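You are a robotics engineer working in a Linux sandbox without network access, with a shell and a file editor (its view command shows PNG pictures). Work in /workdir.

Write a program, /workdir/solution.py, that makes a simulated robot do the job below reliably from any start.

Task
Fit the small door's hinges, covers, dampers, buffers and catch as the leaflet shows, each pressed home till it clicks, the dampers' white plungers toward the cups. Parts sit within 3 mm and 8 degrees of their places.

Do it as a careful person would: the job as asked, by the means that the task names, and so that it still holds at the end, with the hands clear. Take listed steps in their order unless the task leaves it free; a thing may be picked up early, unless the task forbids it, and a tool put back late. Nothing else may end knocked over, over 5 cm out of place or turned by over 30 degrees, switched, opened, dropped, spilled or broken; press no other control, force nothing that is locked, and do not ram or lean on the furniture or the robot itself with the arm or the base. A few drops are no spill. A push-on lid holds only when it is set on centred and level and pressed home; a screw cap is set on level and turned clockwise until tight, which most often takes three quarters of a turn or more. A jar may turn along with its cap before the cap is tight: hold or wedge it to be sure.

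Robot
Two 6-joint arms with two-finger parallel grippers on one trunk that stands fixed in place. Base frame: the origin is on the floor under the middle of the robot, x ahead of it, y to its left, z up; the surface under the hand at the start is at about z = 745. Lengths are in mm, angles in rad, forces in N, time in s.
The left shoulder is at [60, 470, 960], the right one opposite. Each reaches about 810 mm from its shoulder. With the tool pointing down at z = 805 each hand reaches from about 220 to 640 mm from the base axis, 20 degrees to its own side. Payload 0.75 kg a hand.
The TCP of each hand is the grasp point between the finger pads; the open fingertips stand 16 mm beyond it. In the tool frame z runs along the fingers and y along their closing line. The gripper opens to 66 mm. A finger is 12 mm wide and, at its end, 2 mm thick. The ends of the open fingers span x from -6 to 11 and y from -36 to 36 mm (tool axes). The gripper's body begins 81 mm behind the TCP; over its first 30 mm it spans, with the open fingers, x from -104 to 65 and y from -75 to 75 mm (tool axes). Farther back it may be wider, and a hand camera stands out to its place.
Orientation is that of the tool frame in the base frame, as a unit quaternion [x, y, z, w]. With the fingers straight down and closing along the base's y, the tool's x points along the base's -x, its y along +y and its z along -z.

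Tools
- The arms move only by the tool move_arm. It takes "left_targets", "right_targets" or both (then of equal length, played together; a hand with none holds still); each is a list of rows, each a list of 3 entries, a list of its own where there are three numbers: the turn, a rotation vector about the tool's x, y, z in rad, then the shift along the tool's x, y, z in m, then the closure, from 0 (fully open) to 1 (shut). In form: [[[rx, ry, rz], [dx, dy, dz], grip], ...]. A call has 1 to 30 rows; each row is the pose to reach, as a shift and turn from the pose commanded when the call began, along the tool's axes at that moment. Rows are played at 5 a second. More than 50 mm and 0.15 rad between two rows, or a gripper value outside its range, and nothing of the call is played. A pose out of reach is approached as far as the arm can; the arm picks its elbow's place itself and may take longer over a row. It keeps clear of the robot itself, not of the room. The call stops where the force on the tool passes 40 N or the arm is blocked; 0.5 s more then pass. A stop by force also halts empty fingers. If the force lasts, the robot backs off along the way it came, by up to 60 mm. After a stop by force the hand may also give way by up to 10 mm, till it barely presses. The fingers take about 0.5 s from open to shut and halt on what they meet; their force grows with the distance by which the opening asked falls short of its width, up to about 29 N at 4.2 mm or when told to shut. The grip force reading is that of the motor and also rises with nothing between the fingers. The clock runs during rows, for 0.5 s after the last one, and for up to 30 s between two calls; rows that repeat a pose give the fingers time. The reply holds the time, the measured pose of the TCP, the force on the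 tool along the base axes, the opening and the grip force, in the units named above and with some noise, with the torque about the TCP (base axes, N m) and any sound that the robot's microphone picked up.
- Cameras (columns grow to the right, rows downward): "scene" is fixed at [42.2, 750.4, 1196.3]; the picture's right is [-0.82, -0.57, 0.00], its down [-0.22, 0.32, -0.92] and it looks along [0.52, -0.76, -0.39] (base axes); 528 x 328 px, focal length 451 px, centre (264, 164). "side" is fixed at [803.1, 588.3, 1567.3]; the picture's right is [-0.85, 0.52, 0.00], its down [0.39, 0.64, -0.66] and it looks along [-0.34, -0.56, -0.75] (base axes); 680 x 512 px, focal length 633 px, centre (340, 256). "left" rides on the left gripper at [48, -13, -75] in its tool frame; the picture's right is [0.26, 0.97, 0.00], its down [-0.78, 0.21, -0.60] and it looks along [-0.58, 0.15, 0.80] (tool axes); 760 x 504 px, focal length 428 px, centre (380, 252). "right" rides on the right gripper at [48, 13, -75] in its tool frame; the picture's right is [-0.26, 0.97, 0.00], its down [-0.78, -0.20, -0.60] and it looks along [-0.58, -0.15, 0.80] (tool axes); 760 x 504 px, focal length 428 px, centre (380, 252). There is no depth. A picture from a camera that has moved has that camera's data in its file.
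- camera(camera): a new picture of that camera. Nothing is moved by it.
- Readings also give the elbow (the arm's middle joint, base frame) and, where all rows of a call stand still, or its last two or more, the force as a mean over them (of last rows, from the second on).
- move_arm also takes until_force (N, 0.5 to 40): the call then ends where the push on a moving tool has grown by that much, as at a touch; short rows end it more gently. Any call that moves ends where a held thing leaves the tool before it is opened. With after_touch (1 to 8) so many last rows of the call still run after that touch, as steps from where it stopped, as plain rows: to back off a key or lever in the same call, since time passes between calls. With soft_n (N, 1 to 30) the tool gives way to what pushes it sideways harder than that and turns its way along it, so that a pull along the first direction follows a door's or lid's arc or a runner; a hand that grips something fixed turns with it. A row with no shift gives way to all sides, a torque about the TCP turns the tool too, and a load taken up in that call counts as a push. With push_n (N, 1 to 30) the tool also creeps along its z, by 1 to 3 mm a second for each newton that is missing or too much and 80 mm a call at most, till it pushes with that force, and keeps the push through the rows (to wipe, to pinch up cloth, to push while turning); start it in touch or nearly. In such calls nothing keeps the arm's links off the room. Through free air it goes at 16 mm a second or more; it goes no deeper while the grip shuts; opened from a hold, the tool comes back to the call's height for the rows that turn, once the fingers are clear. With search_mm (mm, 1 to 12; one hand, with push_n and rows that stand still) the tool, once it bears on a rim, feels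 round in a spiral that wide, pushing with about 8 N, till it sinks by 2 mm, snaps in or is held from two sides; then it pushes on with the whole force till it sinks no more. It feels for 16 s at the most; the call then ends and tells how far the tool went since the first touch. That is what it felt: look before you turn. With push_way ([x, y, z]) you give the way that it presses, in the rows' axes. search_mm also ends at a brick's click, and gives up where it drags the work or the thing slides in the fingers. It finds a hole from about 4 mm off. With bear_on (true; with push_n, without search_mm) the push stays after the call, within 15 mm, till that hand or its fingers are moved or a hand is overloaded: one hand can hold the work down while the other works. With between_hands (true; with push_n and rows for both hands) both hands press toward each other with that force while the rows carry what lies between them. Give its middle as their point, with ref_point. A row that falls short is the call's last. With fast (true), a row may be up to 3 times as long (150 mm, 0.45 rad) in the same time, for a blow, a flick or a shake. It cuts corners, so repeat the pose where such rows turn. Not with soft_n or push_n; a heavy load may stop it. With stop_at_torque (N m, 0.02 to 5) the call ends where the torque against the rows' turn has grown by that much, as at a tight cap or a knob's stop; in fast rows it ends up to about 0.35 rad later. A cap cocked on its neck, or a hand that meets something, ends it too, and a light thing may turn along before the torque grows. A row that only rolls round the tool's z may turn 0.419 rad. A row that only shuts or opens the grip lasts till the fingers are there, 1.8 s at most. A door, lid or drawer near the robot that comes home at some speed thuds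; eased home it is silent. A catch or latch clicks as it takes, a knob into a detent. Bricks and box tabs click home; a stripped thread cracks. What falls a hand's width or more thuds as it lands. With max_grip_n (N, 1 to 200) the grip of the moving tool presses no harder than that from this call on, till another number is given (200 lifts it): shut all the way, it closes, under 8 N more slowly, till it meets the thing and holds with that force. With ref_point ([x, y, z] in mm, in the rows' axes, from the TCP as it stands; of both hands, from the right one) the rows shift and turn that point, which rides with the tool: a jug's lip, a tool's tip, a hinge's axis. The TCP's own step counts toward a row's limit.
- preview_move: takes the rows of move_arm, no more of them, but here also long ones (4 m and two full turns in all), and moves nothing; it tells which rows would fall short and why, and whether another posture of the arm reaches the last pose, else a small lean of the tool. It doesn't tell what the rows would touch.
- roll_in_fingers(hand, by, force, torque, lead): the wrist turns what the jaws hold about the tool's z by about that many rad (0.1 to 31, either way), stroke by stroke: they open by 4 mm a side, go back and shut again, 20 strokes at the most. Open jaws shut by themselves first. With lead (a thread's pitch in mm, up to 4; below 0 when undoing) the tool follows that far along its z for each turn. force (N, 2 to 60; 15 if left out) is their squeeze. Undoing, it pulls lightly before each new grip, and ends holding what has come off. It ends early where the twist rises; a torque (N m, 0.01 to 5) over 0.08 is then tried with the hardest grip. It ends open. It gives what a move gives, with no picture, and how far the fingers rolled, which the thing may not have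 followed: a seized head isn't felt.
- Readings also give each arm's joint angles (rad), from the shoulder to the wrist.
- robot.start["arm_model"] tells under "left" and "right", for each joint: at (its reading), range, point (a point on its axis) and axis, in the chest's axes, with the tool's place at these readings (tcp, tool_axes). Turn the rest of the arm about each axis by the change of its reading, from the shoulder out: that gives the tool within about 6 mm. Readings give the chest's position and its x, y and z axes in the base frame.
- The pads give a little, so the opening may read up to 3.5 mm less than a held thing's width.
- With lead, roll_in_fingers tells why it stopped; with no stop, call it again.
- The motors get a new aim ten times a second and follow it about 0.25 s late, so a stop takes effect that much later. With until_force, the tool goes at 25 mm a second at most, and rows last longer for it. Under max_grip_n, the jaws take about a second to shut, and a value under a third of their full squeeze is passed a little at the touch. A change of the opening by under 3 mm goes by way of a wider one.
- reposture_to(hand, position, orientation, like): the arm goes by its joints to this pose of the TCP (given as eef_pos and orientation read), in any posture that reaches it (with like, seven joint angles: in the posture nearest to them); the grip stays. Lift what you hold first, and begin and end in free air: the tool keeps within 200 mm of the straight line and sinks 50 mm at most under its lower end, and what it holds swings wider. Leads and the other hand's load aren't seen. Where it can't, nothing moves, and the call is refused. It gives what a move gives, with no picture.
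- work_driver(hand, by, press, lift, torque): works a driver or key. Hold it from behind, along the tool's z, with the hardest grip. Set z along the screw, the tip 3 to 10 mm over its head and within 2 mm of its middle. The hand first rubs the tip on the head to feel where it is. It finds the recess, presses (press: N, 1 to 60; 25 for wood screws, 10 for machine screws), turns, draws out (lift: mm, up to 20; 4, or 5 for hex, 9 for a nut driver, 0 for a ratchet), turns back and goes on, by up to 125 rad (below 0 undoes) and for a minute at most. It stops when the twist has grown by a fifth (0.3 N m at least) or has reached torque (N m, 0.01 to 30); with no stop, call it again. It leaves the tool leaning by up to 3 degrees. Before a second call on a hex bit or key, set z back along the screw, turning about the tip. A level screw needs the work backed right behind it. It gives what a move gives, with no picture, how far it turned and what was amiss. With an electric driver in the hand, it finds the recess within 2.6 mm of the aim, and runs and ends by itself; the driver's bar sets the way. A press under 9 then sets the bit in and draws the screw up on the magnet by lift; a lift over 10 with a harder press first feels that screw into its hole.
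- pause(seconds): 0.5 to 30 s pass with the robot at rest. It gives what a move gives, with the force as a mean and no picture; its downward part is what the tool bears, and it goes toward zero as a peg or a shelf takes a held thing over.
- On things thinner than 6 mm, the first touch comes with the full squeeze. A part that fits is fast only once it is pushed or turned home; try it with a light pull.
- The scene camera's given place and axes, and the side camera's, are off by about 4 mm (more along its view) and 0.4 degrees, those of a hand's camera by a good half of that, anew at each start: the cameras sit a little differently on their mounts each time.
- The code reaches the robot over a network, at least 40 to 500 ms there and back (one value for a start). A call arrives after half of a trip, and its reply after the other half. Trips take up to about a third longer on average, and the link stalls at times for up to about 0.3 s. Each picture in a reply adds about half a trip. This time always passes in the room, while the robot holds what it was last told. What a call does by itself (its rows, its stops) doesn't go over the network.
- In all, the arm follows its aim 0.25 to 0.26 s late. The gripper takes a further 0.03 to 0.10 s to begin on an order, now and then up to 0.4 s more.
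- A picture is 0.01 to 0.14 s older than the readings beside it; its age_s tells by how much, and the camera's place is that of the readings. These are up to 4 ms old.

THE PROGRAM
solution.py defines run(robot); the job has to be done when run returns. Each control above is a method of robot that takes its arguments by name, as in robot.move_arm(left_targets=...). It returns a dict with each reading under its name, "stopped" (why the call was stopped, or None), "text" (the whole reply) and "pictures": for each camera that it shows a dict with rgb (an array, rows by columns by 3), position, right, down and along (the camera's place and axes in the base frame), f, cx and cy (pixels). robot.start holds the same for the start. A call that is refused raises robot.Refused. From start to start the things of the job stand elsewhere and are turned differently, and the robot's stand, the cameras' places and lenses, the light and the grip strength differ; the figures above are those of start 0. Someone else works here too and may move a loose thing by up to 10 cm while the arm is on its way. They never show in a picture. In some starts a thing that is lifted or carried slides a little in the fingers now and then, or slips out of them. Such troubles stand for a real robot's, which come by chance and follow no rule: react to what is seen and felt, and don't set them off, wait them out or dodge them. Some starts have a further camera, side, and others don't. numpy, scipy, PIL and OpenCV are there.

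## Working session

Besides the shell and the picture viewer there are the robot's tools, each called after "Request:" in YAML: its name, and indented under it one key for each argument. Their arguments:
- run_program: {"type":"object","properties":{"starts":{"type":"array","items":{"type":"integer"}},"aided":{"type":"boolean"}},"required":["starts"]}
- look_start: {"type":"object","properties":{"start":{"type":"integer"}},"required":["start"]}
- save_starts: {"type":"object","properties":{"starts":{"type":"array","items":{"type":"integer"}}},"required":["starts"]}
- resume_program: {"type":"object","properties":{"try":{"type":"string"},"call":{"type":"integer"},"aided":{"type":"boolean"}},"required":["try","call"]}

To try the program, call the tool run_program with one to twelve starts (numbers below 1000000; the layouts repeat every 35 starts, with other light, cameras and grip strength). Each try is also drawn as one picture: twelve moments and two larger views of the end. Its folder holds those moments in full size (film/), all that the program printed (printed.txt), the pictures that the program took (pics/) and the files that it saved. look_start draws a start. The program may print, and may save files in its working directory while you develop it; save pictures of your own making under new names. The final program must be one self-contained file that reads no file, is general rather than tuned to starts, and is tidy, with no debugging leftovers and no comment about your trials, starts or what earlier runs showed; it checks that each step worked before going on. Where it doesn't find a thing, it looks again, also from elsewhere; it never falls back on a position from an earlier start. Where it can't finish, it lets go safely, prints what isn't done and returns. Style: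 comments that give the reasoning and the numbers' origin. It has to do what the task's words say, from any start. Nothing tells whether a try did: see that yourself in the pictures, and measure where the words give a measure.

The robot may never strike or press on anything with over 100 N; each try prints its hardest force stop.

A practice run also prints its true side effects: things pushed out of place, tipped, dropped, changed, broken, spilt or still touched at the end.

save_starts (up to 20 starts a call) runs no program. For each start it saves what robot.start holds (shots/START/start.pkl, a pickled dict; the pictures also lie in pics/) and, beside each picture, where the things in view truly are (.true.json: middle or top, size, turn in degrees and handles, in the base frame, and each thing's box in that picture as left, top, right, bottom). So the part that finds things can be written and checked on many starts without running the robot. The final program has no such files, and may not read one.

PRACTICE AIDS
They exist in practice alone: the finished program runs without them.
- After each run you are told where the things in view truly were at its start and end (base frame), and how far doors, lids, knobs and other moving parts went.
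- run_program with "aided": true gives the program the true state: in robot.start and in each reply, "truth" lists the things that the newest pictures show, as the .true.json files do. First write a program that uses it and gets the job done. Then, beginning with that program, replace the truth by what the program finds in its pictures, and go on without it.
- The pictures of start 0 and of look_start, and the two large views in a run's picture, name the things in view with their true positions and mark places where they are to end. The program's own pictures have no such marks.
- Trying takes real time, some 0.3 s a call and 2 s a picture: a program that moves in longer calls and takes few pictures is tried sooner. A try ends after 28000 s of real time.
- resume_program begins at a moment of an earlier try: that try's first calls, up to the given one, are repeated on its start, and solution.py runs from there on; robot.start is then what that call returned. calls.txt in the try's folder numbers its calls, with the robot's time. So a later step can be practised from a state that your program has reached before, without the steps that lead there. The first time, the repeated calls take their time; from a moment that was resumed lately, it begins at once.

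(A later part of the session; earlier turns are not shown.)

```bash
cd /workdir; cat src/a_geom.py src/b_models.py
```

```text
import itertools

import cv2
import numpy as np
from scipy.spatial import ConvexHull

HANDS = ('left', 'right')
X, Y, Z = np.eye(3)


# ---------------------------------------------------------------- geometry

def rot(vector):
    return cv2.Rodrigues(np.array(vector, float))[0]


def turn(axis, degrees):
    return rot(np.asarray(axis) * np.radians(degrees))


def rotvec(R):
    return cv2.Rodrigues(np.ascontiguousarray(R))[0].ravel()


def pose(R=np.eye(3), p=(0, 0, 0)):
    T = np.eye(4)
    T[:3, :3], T[:3, 3] = R, p
    return T


def shift(*p):
    return pose(p=np.ravel(p))


def inv(T):
    return pose(T[:3, :3].T, -T[:3, :3].T @ T[:3, 3])


def twist(x):
    """Pose from six numbers: a rotation vector, then a shift."""
    return pose(rot(x[:3]), x[3:])


def untwist(T):
    return np.r_[rotvec(T[:3, :3]), T[:3, 3]]


def adjoint(T):
    """Carries a small twist from T's own frame into its parent frame."""
    A = np.zeros((6, 6))
    A[:3, :3] = A[3:, 3:] = T[:3, :3]
    A[3:, :3] = np.cross(T[:3, 3], T[:3, :3].T).T
    return A


def apply(T, points):
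    """Carries points by a pose, or by each of a stack of poses."""
    return points @ np.swapaxes(T[..., :3, :3], -1, -2) + (T[:3, 3] if T.ndim == 2 else T[..., None, :3, 3])


def norm(v):
    return np.sqrt(np.square(v).sum(-1))


def unit(v):
    return v / np.maximum(norm(v), 1e-9)[..., None]


def angle(a, b):
    return np.degrees(np.arccos(np.clip(unit(a) @ unit(b), -1, 1)))


def spread(degrees, mm):
    """Covariance of a twist; each argument is one number or three."""
    return np.diag(np.r_[np.radians(degrees) * np.ones(3), mm * np.ones(3)] ** 2)


def frame(z, x):
    """Rotation with this z axis and its x axis as near to x as can be."""
    z = unit(np.array(z, float))
    y = unit(np.cross(z, x))
    return np.c_[np.cross(y, z), y, z]


def box(x0, x1, y0, y1, z0, z1):
    return np.array(list(itertools.product((x0, x1), (y0, y1), (z0, z1))), float)


def circle(x, y, z, r, n):
    a = np.arange(n) * 2 * np.pi / n
    return np.c_[x + r * np.cos(a), y + r * np.sin(a), np.full(n, z)]


def sphere(n):
    """n evenly spread directions."""
    z, a = np.linspace(1, -1, 2 * n + 1)[1::2], np.arange(n) * np.pi * (3 - 5 ** .5)
    return np.c_[np.sqrt(1 - z * z) * np.cos(a), np.sqrt(1 - z * z) * np.sin(a), z]


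def lathe(x, y, profile, n=32):
    return np.vstack([circle(x, y, z, r, n) for r, z in profile])


def rounded(x0, x1, y0, y1, z0, z1, r, flat=False):
    """Corner points of a box with rounded edges (flat: only the upright ones)."""
    ways = [(1, 0, 0), (0, 1, 0), (1, 1, 0), (2.4, 1, 0), (1, 2.4, 0)]
    if not flat:
        ways += [(0, 0, 1), (1, 0, 1), (0, 1, 1), (1, 1, 1), (2.4, 0, 1), (1, 0, 2.4), (0, 1, 2.4), (0, 2.4, 1)]
    low, high = np.array([[x0, y0, z0], [x1, y1, z1]], float)
    half = (high - low) / 2 - [r, r, 0 if flat else r] + r * unit(np.array(ways, float))
    return np.vstack([(low + high) / 2 + sign * half for sign in box(-1, 1, -1, 1, -1, 1)])


class Shape:
    """Convex solids, and the edges that a camera sees on them.

    An edge sample is a row of 13: its point, its step along the edge, the way
    toward its brighter side (or 0), the side it is seen from (or 0), its weight.
    """

    def __init__(self):
        self.solids, self.planes, self.outlined = [], [], []
        self.marks = np.zeros((0, 13))

    def solid(self, points, outlined=False):
        hull = ConvexHull(points)
        distinct = np.unique(hull.equations.round(3), axis=0, return_index=True)[1]
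        self.solids.append(points[hull.vertices])
        self.planes.append(hull.equations[distinct])
        if outlined:
            self.outlined.append(self.solids[-1])

    def line(self, a, b, bright=(0, 0, 0), seen=(0, 0, 0), step=2.5, weight=1.):
        a, b = np.array(a, float), np.array(b, float)
        n = max(2, int(norm(b - a) / step))
        points = a + (np.arange(n)[:, None] + .5) / n * (b - a)
        rest = np.tile(np.r_[(b - a) / n, bright, seen, weight], (n, 1))
        self.marks = np.r_[self.marks, np.c_[points, rest]]

    def ring(self, x, y, z, r, bright=1):
        n = int(8 + 1.8 * r)
        out = circle(0, 0, 0, 1, n)
        along = np.cross(Z, out) * 2 * np.pi * r / n
        self.marks = np.r_[self.marks, np.c_[out * r + [x, y, z], along, out * bright, 0 * out, np.ones(n)]]

    def skin(self):
        """Points under 1 mm apart on the solids' surfaces."""
        found = []
        for corners, planes in zip(self.solids, self.planes):
            sides = [np.linspace(a, b, int((b - a) / .9) + 2) for a, b in zip(corners.min(0), corners.max(0))]
            grid = np.stack(np.meshgrid(*sides), -1).reshape(-1, 3)
            depth = -(grid @ planes[:, :3].T + planes[:, 3]).max(1)
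            found.append(grid[(depth > -.2) & (depth < .7)])
        return np.vstack(found)

    def hides(self, points, eye, slack=.25):
        """Which sight lines from the points to the eye pass through a solid."""
        hidden = np.zeros(len(points), bool)
        ray = eye - points
        length2 = np.square(ray).sum(1)
        for corners, planes in zip(self.solids, self.planes):
            middle = corners.mean(0)
            t = np.clip(((middle - points) * ray).sum(1) / length2, 0, 1)
            near = norm(points + t[:, None] * ray - middle) < norm(corners - middle).max()
            i = np.nonzero(near & ~hidden)[0]
            if len(i):
                rate = ray[i] @ planes[:, :3].T + 1e-9
                t = -(points[i] @ planes[:, :3].T + planes[:, 3] + slack) / rate
                hidden[i] = np.where(rate < 0, t, 0).max(1, initial=0) < np.where(rate > 0, t, 1).min(1)
        return hidden

    def edges(self, T, focal, spacing):
        """Edge samples for the shape at pose T in a camera's frame."""
        eye = inv(T)[:3, 3]
        rows = [self.marks[((eye - self.marks[:, :3]) * self.marks[:, 9:12]).sum(1) >= 0]]
        for corners in self.outlined:
            seen = apply(T, corners)
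            if seen[:, 2].min() < 8:
                continue
            flat = focal * seen[:, :2] / seen[:, 2:]
            first = cv2.convexHull(flat.astype('f4'), returnPoints=False)[:, 0]
            second = np.roll(first, -1)
            length = norm(flat[second] - flat[first])
            ends = np.r_[0, np.cumsum(length)]
            n = max(8, int(ends[-1] / spacing))
            at = (np.arange(n) + .5) * ends[-1] / n
            j = np.searchsorted(ends, at) - 1
            way = (corners[second[j]] - corners[first[j]]) / length[j, None]
            points = corners[first[j]] + way * (at - ends[j])[:, None]
            rows.append(np.c_[points, way * ends[-1] / n, np.zeros((n, 6)), np.ones(n)])
        return np.vstack(rows)


# ------------------------------------------------------------------ models
# All sizes were measured from hand-camera pictures. The jig's frame has its
# origin in the middle of the door's top, x away from the robot and z up.

TABLE, BOARD = -31., -19.
CUP_X, CUP_Y = -72.5, 110.
JIG_BLOCKS = [(-95, 95, -180, 180, 0), (59, 89, -260, -230, -7)] + [
    (x0, x1, side * y - half, side * y + half, top) for side in (-1, 1) for x0, x1, y, half, top in (
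        (-94, -42.1, 245, 36, -6),            # hinge nest
        (-145.6, -134.2, 245, 8, 6),          # rest for the hinge's arm
        (-107.7, -68.3, 325, 8.3, -8),        # damper rail
        (-20, 3.8, 325, 12, -9))]             # buffer block
JIG_BOXES = [b[:4] + (BOARD, b[4]) for b in JIG_BLOCKS] + [(-172, 105.4, -359.4, 359.4, TABLE, BOARD)] + [
    (*sorted((sx * 61, sx * 103.7)), *sorted((sy * 146, sy * 190.7)), BOARD, -9.2)   # corner blocks
    for sx in (-1, 1) for sy in (-1, 1)] + [
    (12, 22, y - 24, y + 24, BOARD, -9.8) for y in (-245, 245)]                      # cover rails
# x, distance from the middle line, top and radius; the catch's block (x = 74) is on the right side only.
JIG_HOLES = [(CUP_X, CUP_Y, 0, 17.5), (-63, 87.5, 0, 4.1), (-63, 132.5, 0, 4.1), (73, 155, 0, 3.7), (73, 0, 0, 5.6),
             (-68.1, 245, -6, 18.1), (-58.6, 222.5, -6, 4.75), (-58.6, 267.5, -6, 4.75), (-8.1, 325, -9, 4.2),
             (74, 245, -7, 6.2)]


def jig_shape():
    shape = Shape()
    for size in JIG_BOXES:
        shape.solid(box(*size))

    def rim(x0, x1, y0, y1, z):
        corners = np.array([[x0, y0, z], [x1, y0, z], [x1, y1, z], [x0, y1, z]], float)
        return [(a, b, np.cross(unit(b - a), Z)) for a, b in zip(corners, np.roll(corners, -1, 0))]

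    for block in JIG_BLOCKS:
        for a, b, out in rim(*block):
            shape.line(a, b, -out, step=3)
    for a, b, out in rim(-172, 105.4, -359.4, 359.4, BOARD):
        shape.line(a, b, out, -out, 6, .5)
        shape.line(a, b, -out, out, 6, .5)
    for a, b, out in rim(-42.8, 42.8, -128, 128, 0):      # the door's sunk panel
        shape.line(a, b, out, -out, 4, .5)
    for x, y, z, r in JIG_HOLES:
        for side in {y, -y} if x != 74 else {-y}:
            shape.ring(x, side, z, r)
    for s in (-1, 1):
        for t in (-1, 1):
            corner = [t * 103.7, s * 190.7, -9.2]
            shape.line([t * 103.7, s * 146, -9.2], corner, -t * X)
            shape.line([t * 61, s * 190.7, -9.2], corner, -s * Y)
    return shape


JIG = jig_shape()
FINGER_TIP = 15.      # how far the fingers reach along the tool's z
NIP = np.array([3.6, 0, FINGER_TIP])      # the middle of the fingertips


def finger_section(z):
    """A finger is a wedge: its x range, and its inner and outer y, at this tool z."""
    back = FINGER_TIP - z
    return -1.4 - .355 * back, 8.6 + .198 * back, -.26 + .1 * back, 1.57 + .45 * back


def finger_shape(opening):
    shape = Shape()
    for s in (-1, 1):
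        def corners(z):
            x0, x1, inner, outer = finger_section(z)
            return np.array([[x, s * (opening / 2 + y), z] for y in (inner, outer) for x in (x0, x1)])

        tip, root = corners(FINGER_TIP), corners(-37)
        shape.solid(np.r_[tip, corners(-62)])
        shape.solid(lathe(17.5, -52, [(11, s * (opening / 2 + y)) for y in (5, 30)], 12)[:, [0, 2, 1]])
        shape.line(tip[0], tip[1], Z, step=1)
        shape.line(tip[1], tip[3], Z)
        shape.line(tip[0], root[0], -X, -s * Y, 1.8)
        shape.line(tip[3], root[3], s * Y, step=1.8)
        shape.line(tip[1], root[1], seen=-s * Y, weight=.5)
        for x in (9.27, -9.77):       # the window in the inner face
            shape.line([2.5, s * (opening / 2 + 1.5), -2.8], [x, root[0, 1], -37], seen=-s * Y, weight=.5)
    return shape


def leaflet_shape():
    """The card's outline and printed grid; its frame lies in its face, at the middle of its foot."""
    shape = Shape()
    for s in (-1, 1):
        for y, low, high in ((210, 5, 307), (201, 14, 275), (100.5, 14, 275), (0, 14, 275)):
            for t in (-1, 1):
                shape.line([0, t * y, low], [0, t * y, high], s * Y, step=10)
        for half, z in ((210, 5), (201, 14), (201, 144.5), (201, 275), (210, 307)):
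            shape.line([0, -half, z], [0, half, z], s * Z, step=10)
    return shape


class Kind:
    """A kind of part. Its frame has z up and z = 0 where it bears on its seat.

    rests are the directions that point up when it lies still; depth is how far it enters its seat;
    plain is the share of its outline that pictures show at the least (the hinge mirrors its surroundings).
    """

    def __init__(self, name, solids, rings, rests, depth, plain=.7, axial=False):
        self.name, self.depth, self.plain, self.axial = name, depth, plain, axial
        self.shape = Shape()
        for points in solids:
            self.shape.solid(points, outlined=True)
        for ring in rings:
            self.shape.ring(*ring)
        self.corners, self.skin = np.vstack(self.shape.solids), self.shape.skin()
        self.middle = (self.corners.min(0) + self.corners.max(0)) / 2
        self.radius = norm(self.corners - self.middle).max()
        self.rests = unit(np.array(rests, float))
        # The attitudes that a search tries: the usual rests, and all others 15 degrees apart.
        ups = [turn(Y, tilt)[2] for tilt in range(15, 180, 15)] if axial else sphere(180)
        self.turns = np.array([turn(Z, yaw) @ frame(up, [1, .01, .02]).T
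                               for up in np.r_[self.rests, ups] for yaw in range(0, 360, 15)])
        self.templates = None

    def outlines(self, directions):
        """For each direction of view: 64 edge points about the middle, and their tangents."""
        ways = sphere(240)
        if self.templates is None:
            self.templates = []
            for way in ways:
                T = inv(pose(frame(-way, [1, .01, .02]), self.middle + 250 * way))
                rows = self.shape.edges(T, 250, self.radius / 25)
                rows = rows[~self.shape.hides(rows[:, :3], inv(T)[:3, 3])]
                length = np.cumsum(norm(np.cross(rows[:, 3:6], way)))
                self.templates.append(rows[np.searchsorted(length, (np.arange(64) + .5) / 64 * length[-1]), :6])
            self.templates = np.array(self.templates) - np.r_[self.middle, 0, 0, 0]
        rows = self.templates[(directions @ ways.T).argmax(1)]
        return rows[..., :3], rows[..., 3:]


# The hinge's origin is the middle of its cup; its arm runs toward -x.
HINGE = Kind(
    'hinge',
    [lathe(0, 0, [(16.5, -11.5), (17.3, -10), (17.3, 0)]), rounded(1.1, 17.55, -31, 31, 0, 1.5, 4.6, flat=True),
     rounded(-77.8, -6.85, -8.85, 8.85, 12, 25.8, 1.5), rounded(-10, -3, -6, 6, -5, 21, 2.5)] +
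    [lathe(9.5, y, [(2.9, -10.4), (3.9, -8.4), (3.9, 0)], 16) for y in (-22.5, 22.5)],
    [(9.5, -22.5, 1.5, 3.25), (9.5, 22.5, 1.5, 3.25), (-70.5, 0, 25.8, 4.15, 0), (-20.5, 0, 25.8, 4.15, 0)],
    [(.36, 0, .93), (0, 0, 1), (.52, 0, .86)], 11.5, .55)
COVER = Kind(
    'cover',
    [rounded(-8.35, 8.35, -33.85, 33.85, 0, 5.6, 1.8)] + [box(-8.4, 8.4, s * 31.9, s * 34, -1.5, .3) for s in (-1, 1)],
    [], [Z, -Z], 1.5)
# The damper's plunger points along +x; two skirts clasp the hinge's arm.
DAMPER = Kind(
    'damper',
    [rounded(-20, 20, -12.2, 12.2, 0, 13.2, 3),
     lathe(0, 7.75, [(3.7, 19), (3.7, 31), (2.9, 32)], 16)[:, [2, 0, 1]]] +
    [np.array([[x, s * y, z] for x in (-13.8, 13.8)
               for y, z in ((12.2, 2), (12.2, -7.8), (10.6, -7.8), (9.5, -5.3), (9.5, 2))]) for s in (-1, 1)],
    [], [Z, -Z, Y, -Y, X], 7.8)
BUFFER = Kind(
    'buffer',
    [lathe(0, 0, [(6.73, 0), (6.73, 8.1), (5.4, 9.5)]), lathe(0, 0, [(2.7, -8), (3.7, -6.7), (3.7, 0)], 20)],
    [], [Z, -Z, X], 8, axial=True)
CATCH = Kind(
    'catch',
    [lathe(0, 0, [(10.25, 0), (10.25, 7.9)]), lathe(0, 0, [(7.5, 7.5), (7.5, 9)], 24),
     lathe(0, 0, [(4.7, -9.9), (5.65, -8.3), (5.65, 0)], 20)],
    [(0, 0, 9, 7.5, 0)], [Z, -Z, (.87, 0, .49), X], 9.9, axial=True)


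class Seat:
    """Where a part belongs."""

    def __init__(self, kind, x, y, z):
        self.kind, self.pose, self.tries = kind, shift(x, y, z), 0
        self.name = ('the left ' if y > 0 else 'the right ' if y < 0 else 'the ') + kind.name


def seats():
    """In the leaflet's order. The cover stands a little off the cup; the damper sits between the arm's two screws."""
    return [Seat(kind, x, side * y, z) for kind, x, y, z in (
        (HINGE, CUP_X, CUP_Y, .2), (COVER, CUP_X + 12.2, CUP_Y, 2), (DAMPER, CUP_X - 45.5, CUP_Y, 26.3),
        (BUFFER, 73, 155, 0)) for side in (1, -1)] + [Seat(CATCH, 73, 0, 0)]


def box_distance(points, boxes):
    """Signed distance from each point to the nearest of these boxes."""
    low, high = boxes[:, 0::2], boxes[:, 1::2]
    over = np.maximum(low - points[:, None], points[:, None] - high)
    return (norm(np.maximum(over, 0)) + np.minimum(over.max(2), 0)).min(1, initial=1e3)


def jig_distance(points):
    """Signed distance from each point to the jig and the table; only the four wide holes count."""
    boxes = np.array(JIG_BOXES)
    near = ((boxes[:, 0::2] < points.max(0) + 15) & (boxes[:, 1::2] > points.min(0) - 15)).all(1)
    distance = np.minimum(box_distance(points, boxes[near]), points[:, 2] - TABLE)
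    for x, y, r, floor in ((CUP_X, CUP_Y, 17.5, -12.5), (-68.1, 245, 18.1, BOARD)):
        inside = r - np.hypot(points[:, 0] - x, np.abs(points[:, 1]) - y)
        distance = np.maximum(distance, np.minimum(inside, points[:, 2] - floor))
    return distance
```

```bash
cd /workdir; cat src/c_view.py src/e_parts.py
```

```text
# ---------------------------------------------------------------- pictures

def robust(residual, scale):
    return 1 / (1 + (residual / scale) ** 2) ** 2


class View:
    """One picture, with the camera's pose in the jig's frame and that pose's covariance."""

    SPACING = 4.      # pixels between edge samples that count as independent

    def __init__(self, picture):
        self.rgb, self.focal = picture['rgb'], picture['f']
        self.centre = np.array([picture['cx'], picture['cy']]) - .5
        self.image = cv2.GaussianBlur(self.rgb.astype('f4'), (0, 0), .7)
        self.free = np.zeros(self.rgb.shape[:2], 'u1')      # pixels that may be measured
        self.free[4:-4, 4:-4] = 1
        self.pose = pose(frame(picture['along'], picture['right']), picture['position'])
        self.doubt = spread(.5, 5)
        self.blockers = []       # (shape, pose in the camera's frame) of what may stand in the way
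        self.slopes = self.scenery = None

    def pixels(self, points):
        return self.focal * points[..., :2] / np.maximum(points[..., 2:], 1e-3) + self.centre

    def project(self, points):
        return self.pixels(apply(inv(self.pose), points))

    def ray(self, pixel):
        return self.pose[:3, :3] @ unit(np.r_[pixel - self.centre, self.focal])

    def usable(self, pixels):
        height, width = self.free.shape
        return self.free[np.clip(pixels[..., 1] + .5, 0, height - 1).astype(int),
                         np.clip(pixels[..., 0] + .5, 0, width - 1).astype(int)] > 0

    def paint(self, canvas, shape, T, value=1, margin=0, to_canvas=lambda pixels: pixels):
        """Fills the outline of the shape, which stands at T in the camera's frame."""
        for corners in shape.solids:
            seen = apply(T, corners)
            if seen[:, 2].min() > 1:
                hull = cv2.convexHull((to_canvas(self.pixels(seen)) * 8).astype('i4'))
                cv2.fillConvexPoly(canvas, hull, value, cv2.LINE_8, 3)
                if margin:
                    cv2.polylines(canvas, [hull], True, value, 2 * margin, cv2.LINE_8, 3)

    def samples(self, shape, T, blockers=()):
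        """The edge samples in sight: point, pixel, normal, whether that points to the bright side, weight."""
        rows = shape.edges(T, self.focal, self.SPACING)
        seen = apply(T, rows[:, :3])
        rows = rows[(seen[:, 2] > 10) & self.usable(self.pixels(seen))]
        rows = rows[~shape.hides(rows[:, :3], inv(T)[:3, 3])]
        for other, place in blockers:
            rows = rows[~other.hides(apply(inv(place) @ T, rows[:, :3]), inv(place)[:3, 3], -.4)]
        seen = apply(T, rows[:, :3])
        pixel = self.pixels(seen)
        along = (self.pixels(seen + .01 * rows[:, 3:6] @ T[:3, :3].T) - pixel) * 100
        bright = self.pixels(seen + .01 * rows[:, 6:9] @ T[:3, :3].T) - pixel
        normal = unit(along[:, ::-1] * [1, -1])
        normal[(bright * normal).sum(1) < 0] *= -1
        weight = rows[:, 12] * np.minimum(norm(along) / self.SPACING, 1)
        return seen, pixel, normal, rows[:, 6:9].any(1), weight

    def find_edges(self, pixel, normal, signed, reach):
        """Offset along each normal to the likeliest edge within about reach pixels, and its contrast."""
        per_pixel = 2 if reach < 5 else 1
        steps = np.arange(-int(reach + 2.5) * per_pixel, int(reach + 2.5) * per_pixel + 1) / per_pixel
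        spots = (pixel[:, None] + steps[:, None] * normal[:, None]).astype('f4')
        aside = (normal[:, ::-1] * [1, -1]).astype('f4')[:, None]
        colour = sum(cv2.remap(self.image, spots + d * aside, None, cv2.INTER_LINEAR,
                               borderMode=cv2.BORDER_REPLICATE) for d in (-1.2, 0, 1.2)) / 3
        change = (colour[:, 2 * per_pixel:] - colour[:, :-2 * per_pixel]) / 2
        grey = change.mean(2)
        tint = 1.2 * norm(change - grey[..., None])
        contrast = np.where(signed[:, None] & (grey < 0), tint * (grey > -tint), np.hypot(grey, tint))
        contrast *= self.usable(spots[:, per_pixel:-per_pixel])
        before, here, after = contrast[:, :-2], contrast[:, 1:-1], contrast[:, 2:]
        steps = steps[per_pixel + 1:-per_pixel - 1]
        merit = ((here >= before) & (here > after)) * here / (here + 6) * np.exp(-.5 * (steps / (.8 * reach)) ** 2)
        best = np.arange(len(pixel)), merit.argmax(1)
        a, b, c = before[best], here[best], after[best]
        peak = np.clip(.5 * (a - c) / np.minimum(a - 2 * b + c, -1e-6), -.5, .5)
        return steps[best[1]] + peak / per_pixel, b * (merit[best] > 0)

    def measure(self, shape, T, reach, blockers=()):
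        """Linear equations for a twist of the shape in the camera's frame.

        Gives their rows, their right sides (pixels), their weights, and the
        weight that they would have in all if every edge were found.
        """
        seen, pixel, normal, signed, weight = self.samples(shape, T, blockers)
        if len(seen) == 0:
            return np.zeros((0, 6)), np.zeros(0), np.zeros(0), 0.
        offset, contrast = self.find_edges(pixel, normal, signed, reach)
        rate = np.c_[normal, -(normal * seen[:, :2]).sum(1) / seen[:, 2]] * self.focal / seen[:, 2:]
        return np.c_[np.cross(seen, rate), rate], offset, weight * contrast ** 2 / (contrast ** 2 + 9), weight.sum()

    def glance(self, seen, normal, weight):
        """Rough match of edge samples in many placings at once (placings x samples x 3)."""
        if self.slopes is None:
            grey = cv2.resize(self.image.mean(2), None, fx=.5, fy=.5, interpolation=cv2.INTER_AREA)
            free = cv2.resize(self.free.astype('f4'), grey.shape[::-1]) > .99
            gx, gy = cv2.Scharr(grey, -1, 1, 0) / 32, cv2.Scharr(grey, -1, 0, 1) / 32
            size = np.hypot(gx, gy) + 1e-6
            self.slopes = []
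            for way in np.arange(12) * np.pi / 6:
                match = np.maximum((gx * np.cos(way) + gy * np.sin(way)) / size, 0) ** 8 * free / (1 + 36 / size ** 2)
                match = cv2.GaussianBlur(cv2.dilate(match.astype('f4'), np.ones((3, 3))), (0, 0), 1.5)
                self.slopes.append((match - .7 * cv2.blur(match, (25, 25))) * free)
            self.slopes = np.array(self.slopes)
        pixel = np.clip(self.pixels(seen) / 2 + .25, 0, np.array(self.slopes.shape[:0:-1]) - 1).astype(int)
        way = np.round(np.arctan2(normal[:, 1], normal[:, 0]) * 6 / np.pi).astype(int) % 12
        return self.slopes[way, pixel[..., 1], pixel[..., 0]] @ weight

    def backdrop(self):
        """At half size: the point of the bare jig or table behind each pixel, and where they show edges themselves."""
        if self.scenery is None:
            rows, columns = np.mgrid[.5:self.free.shape[0]:2, .5:self.free.shape[1]:2]
            rays = np.dstack([columns - self.centre[0], rows - self.centre[1], np.full(rows.shape, self.focal)])
            rays, eye = rays @ self.pose[:3, :3].T + 1e-6, self.pose[:3, 3]
            depth = (TABLE - eye[2]) / np.minimum(rays[..., 2], -1)
            rates, face = (1 / rays).astype('f4').transpose(2, 0, 1).copy(), np.zeros(rows.shape, 'u1')
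            for i, size in enumerate(JIG_BOXES):
                ends = [[rate * np.float32(end - at) for end in size[2 * k:2 * k + 2]]
                        for k, (rate, at) in enumerate(zip(rates, eye))]
                entries = np.array([np.minimum(*pair) for pair in ends])
                entry = entries.max(0)
                hit = (entry > 0) & (entry < depth) & (entry < np.min([np.maximum(*pair) for pair in ends], 0))
                depth[hit], face[hit] = entry[hit], 3 * i + 1 + entries[:, hit].argmax(0)
            ground = eye + depth[..., None] * rays
            x, y = ground[..., 0], np.abs(ground[..., 1])
            face[(np.abs(x) < 42.8) & (y < 128) & (ground[..., 2] > -1)] = 255
            lines = cv2.morphologyEx(face, cv2.MORPH_GRADIENT, np.ones((3, 3))) > 0
            for hx, hy, top, r in JIG_HOLES:
                out = np.hypot(x - hx, y - hy) - r
                lines |= (np.abs(ground[..., 2] - top) < .5) & (out < 2 * depth) & (out > -5)
            lines |= (np.abs(x - 70) < 13) & (np.abs(ground[..., 1] - 280) < 72)      # lettering on the board
            self.scenery = ground, lines
        return self.scenery

    def crop(self, image, point, size, mm):
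        """A square of a picture-sized (or half-sized) image round a point, at this many mm per pixel."""
        seen = apply(inv(self.pose), point)
        part = image.shape[1] / self.free.shape[1]
        scale = mm * self.focal / seen[2] * part
        corner = (self.pixels(seen) + .5) * part - .5 - scale * (size - 1) / 2
        if scale > 1.3:
            image = cv2.GaussianBlur(image, (0, 0), .4 * scale)
        return cv2.warpAffine(image, np.c_[np.eye(2) * scale, corner], (size, size),
                              flags=cv2.INTER_LINEAR | cv2.WARP_INVERSE_MAP), scale

    def settle(self, shape, first, expected, doubt, reaches):
        """Fits the camera's pose to a shape, from a first guess and with a prior.

        Gives the weight of the edges that matched, their share of all, the pose,
        and the information that the picture alone holds about it.
        """
        prior, camera = np.linalg.inv(doubt), first
        for reach in reaches:
            rows, offset, weight, total = self.measure(shape, inv(camera), reach)
            error, step = untwist(inv(camera) @ expected), np.zeros(6)
            for scale in (1, .6, .4):
                weighted = rows.T * (.5 * weight * robust(offset - rows @ step, max(scale * reach, .9)))
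                step = np.linalg.solve(weighted @ rows + prior, weighted @ offset - prior @ error)
            camera = camera @ inv(twist(step))
        matched = weight @ np.exp(-.5 * ((offset - rows @ step) / .8) ** 2)
        return matched, matched / max(total, 1), camera, weighted @ rows

    def locate(self):
        """Fits the camera to the jig. While its pose is in much doubt, many turns of it are tried."""
        blur = np.sqrt(self.doubt.diagonal()[:3].max() + self.doubt.diagonal()[3:].max() / 250 ** 2)
        guesses, reaches = [self.pose], (6, 4, 2, 2)
        seen, _, normal, _, weight = self.samples(JIG, inv(self.pose))
        if blur * self.focal > 3 and len(seen) > 20:
            few = slice(None, None, max(1, len(seen) // 250))
            side = np.arange(-10, 11) * min(.012, blur / 3.5)
            turns = np.array(list(itertools.product(side, side, side[1::3])))
            score = self.glance(np.array([seen[few] @ rot(t).T for t in turns]), normal[few], weight[few])
            reaches = (12, 8) + reaches
            for _ in range(6 if blur > .015 else 2):
                best = turns[score.argmax()]
                score[np.abs((turns - best) * [1, 1, .4]).max(1) < .025] = -np.inf
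                guesses.append(self.pose @ pose(rot(-best)))
        return max((self.settle(JIG, g, self.pose, self.doubt, reaches) for g in guesses), key=lambda fit: fit[0])


def find_jig(pictures):
    """The jig's pose in the base frame, from the fixed cameras (to about 10 mm), or None."""
    views = [View(pictures[name]) for name in ('scene', 'side') if name in pictures]
    # Wherever both arms can work on it, on a table at the height that the task gives.
    middle = np.array([570, 0, 745 - TABLE])
    grid = np.array(list(itertools.product(range(-150, 151, 5), range(-220, 221, 5), [0])))
    guesses = []
    for yaw in range(-12, 13, 3):
        score = 0
        for view in views:
            seen, _, normal, _, weight = view.samples(JIG, inv(view.pose) @ pose(turn(Z, yaw), middle))
            few = slice(None, None, max(1, len(seen) // 300))
            if len(seen):
                score = score + view.glance(seen[few] + (grid @ view.pose[:3, :3])[:, None], normal[few], weight[few])
        guesses.append((np.max(score), pose(turn(Z, yaw), middle + grid[np.argmax(score)])))
    best = 0, None
    for _, jig in sorted(guesses, key=lambda guess: -guess[0])[:3]:
        fits = [v.settle(JIG, inv(jig) @ v.pose, inv(jig) @ v.pose, spread(1, 12), (6, 4, 3, 2, 2)) for v in views]
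        matched = np.array([fit[0] for fit in fits])
        if matched.sum() > max(best[0], 40):
            # The jig lies flat, so only its turn about the upright is kept.
            found = [untwist(view.pose @ inv(fit[2])) for view, fit in zip(views, fits)]
            best = matched.sum(), twist(matched @ found / matched.sum() * [0, 0, 1, 1, 1, 1])
    return best[1]


def find_leaflet(pictures, jig):
    """The pose of the leaflet's face in the jig's frame, or None. It leans back by 30 degrees behind the board."""
    card, best = leaflet_shape(), (0, None)
    views = [View(pictures[name]) for name in ('scene', 'side') if name in pictures]
    for view in views:
        view.pose = view.settle(JIG, inv(jig) @ view.pose, inv(jig) @ view.pose, spread(1, 12), (6, 4, 3, 2, 2))[2]
    grid = np.array(list(itertools.product(range(-40, 61, 3), range(-150, 151, 3), [0])))
    for yaw in range(-10, 11, 2):
        face, score = pose(turn(Z, yaw) @ turn(Y, 30), [145, 0, TABLE]), np.zeros(len(grid))
        for view in views:
            seen, _, normal, _, weight = view.samples(card, inv(view.pose) @ face)
            if (inv(face) @ view.pose)[0, 3] < -300:
                score += view.glance(seen[::3] + (grid @ view.pose[:3, :3])[:, None], normal[::3], weight[::3])
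        if score.max() > max(best[0], 2):
            best = score.max(), shift(grid[score.argmax()]) @ face
    return best[1]


# ----------------------------------------------------------- finding parts

class Fit:
    """A part's pose fitted to the edges in several views at once."""

    def __init__(self, kind, first, views, reaches, prior=None):
        """reaches are in mm; prior is a pose and the covariance of a twist in that pose's frame."""
        expected, doubt = prior or (first, None)
        about = adjoint(shift(-kind.middle))
        if doubt is None:
            information = about.T @ np.linalg.inv(spread([20, 20, 1 if kind.axial else 20], kind.radius / 2)) @ about
        else:
            information = np.linalg.inv(doubt)
        self.kind, self.pose = kind, first
        slack = [np.zeros(6) for _ in views]      # each camera may give a little, as far as it is in doubt
        for reach in reaches:
            normal = information.copy()
            side = information @ untwist(inv(self.pose) @ expected) * (doubt is not None)
            self.matched, self.total, kept = np.zeros(len(views)), np.zeros(len(views)), []
            for i, view in enumerate(views):
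                T = twist(slack[i]) @ inv(view.pose) @ self.pose
                pixels = np.clip(reach * view.focal / max(apply(T, kind.middle)[2], 50), 2, 16)
                rows, offset, weight, self.total[i] = view.measure(
                    kind.shape, T, pixels, view.blockers if reach < 1.5 else ())
                self.matched[i] = weight @ np.exp(-.5 * offset ** 2)
                weighted = rows.T * (.7 * weight * robust(offset, max(.6 * pixels, 1.2)))
                stiff, A = np.linalg.inv(view.doubt), adjoint(T)
                own = weighted @ rows
                give = np.linalg.inv(own + stiff)
                pull = weighted @ offset - stiff @ slack[i]
                normal += A.T @ (own - own @ give @ own) @ A
                side = side + A.T @ (weighted @ offset - own @ give @ pull)
                kept.append((give, pull, own @ A))
            step = np.linalg.solve(normal, side)
            slack = [s + give @ (pull - coupling @ step) for s, (give, pull, coupling) in zip(slack, kept)]
            self.pose = self.pose @ twist(step)
        self.doubt = np.linalg.inv(normal)
        self.share = self.matched.sum() / max(self.total.sum(), 1)
        self.merit = self.matched.sum() - .3 * self.total.sum()

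    @property
    def middle(self):
        return apply(self.pose, self.kind.middle)


def edge_channels(view, point, cells, mm):
    """Eight maps round a point, one per direction of edge, in cells of mm; the jig's own edges count little."""
    image, scale = view.crop(view.image, point, 4 * cells, mm / 4)
    gx, gy = (cv2.Scharr(image, -1, *d) / 32 / min(scale, 1) for d in ((1, 0), (0, 1)))
    gx, gy = (2 * g - g.mean(2, keepdims=True) for g in (gx, gy))      # a change of hue counts double
    xx, yy, xy = (gx * gx).mean(2), (gy * gy).mean(2), (gx * gy).mean(2)
    strength, way = np.hypot(xx - yy, 2 * xy), np.arctan2(2 * xy, xx - yy) / 2
    free = view.crop(cv2.erode(view.free, np.ones((5, 5))), point, 4 * cells, mm / 4)[0]
    lines = view.crop(view.backdrop()[1].astype('f4'), point, 4 * cells, mm / 4)[0]
    strength = strength / (strength + 12) * free * (1 - .75 * lines)
    maps = [(strength * np.cos(way - k * np.pi / 8) ** 12).reshape(cells, 4, cells, 4).max((1, 3)) for k in range(8)]
    maps = np.array([cv2.GaussianBlur(m.astype('f4'), (0, 0), .7) for m in maps])
    return maps - .6 * maps.mean(0)


def search(kind, views, point, span, tries=10):
    """The best pose of a part of this kind whose middle is within span mm of the point, or None.

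    Outlines of the part in every attitude are slid over each view; the places
    on which the views agree are fitted properly and compared.
    """
    views = [v for v in views if v.usable(v.project(point))]
    if len(views) < 2:
        return None
    mm = kind.radius / 14
    reach = int(span / mm) + 2
    cells, wide = 2 * (reach + 19) + 1, 2 * reach + 1
    steps = np.arange(2 - reach, reach - 1) * mm
    offsets = np.array(list(itertools.product(steps, steps, steps)))
    offsets = offsets[(norm(offsets) <= span + mm) & (np.abs(point[2] + offsets[:, 2] - 2) < 32)]
    scores, places = [], []
    for view in views:
        seen, R = apply(inv(view.pose), point), view.pose[:3, :3].T

        def cell(offset):
            return (view.pixels(seen + offset) - view.pixels(seen)) * seen[2] / view.focal / mm

        points, tangents = kind.outlines(unit(view.pose[:3, 3] - point) @ kind.turns)
        turned = (R @ kind.turns).transpose(0, 2, 1)
        at = cell(points @ turned)
        along = cell((points + .1 * tangents) @ turned) - at
        way = np.round(np.arctan2(along[..., 0], -along[..., 1]) * 8 / np.pi).astype(int) % 8
        at = np.clip(np.round(at), -19, 19).astype(int) + 19
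        windows = np.lib.stride_tricks.sliding_window_view(edge_channels(view, point, cells, mm), (wide, wide), (1, 2))
        windows = np.ascontiguousarray(windows * 400).astype('i2')
        scores.append(sum(windows[way[:, k], at[:, k, 1], at[:, k, 0]] for k in range(64)).reshape(len(at), -1))
        place = np.clip(np.round(cell(offsets @ R.T)), -reach, reach).astype(int) + reach
        places.append(place[:, 1] * wide + place[:, 0])
    likely = np.argsort(-sum(s.max(1).astype(int) for s in scores))[:500]
    joint = sum(s[likely][:, place].astype('f4') for s, place in zip(scores, places))
    guesses = []
    for i in np.argsort(-joint.max(1)):
        R, middle = kind.turns[likely[i]], point + offsets[joint[i].argmax()]
        guess = pose(R, middle - R @ kind.middle)
        if -3 * mm < jig_distance(apply(guess, kind.corners)).min() < 3 * mm + 6 and \
                not any(alike(kind, guess, other, 2.5 * mm, 22) for other in guesses):
            guesses.append(guess)
        if len(guesses) == tries:
            break
    fits = sorted((Fit(kind, g, views, mm * np.array([2, 2, 1.3, .8, .5, .3])) for g in guesses), key=lambda f: -f.merit)
    fits = [Fit(kind, f.pose, views, (1.4, 1.4, 1, .8, .5)) for f in fits[:3]]
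    return max(fits, key=lambda f: f.merit, default=None)


def apart(kind, a, b):
    """How far apart two poses of a part are, in mm and degrees, its symmetry allowed for."""
    if kind.axial:
        degrees = angle(a[:3, 2], b[:3, 2])
    else:
        degrees = min(np.degrees(norm(rotvec(a[:3, :3].T @ b[:3, :3] @ turn(Z, yaw))))
                      for yaw in ((0, 180) if kind is COVER else (0,)))
    return norm(apply(a, kind.middle) - apply(b, kind.middle)), degrees


def alike(kind, a, b, mm, degrees):
    return all(np.less(apart(kind, a, b), (mm, degrees)))
```

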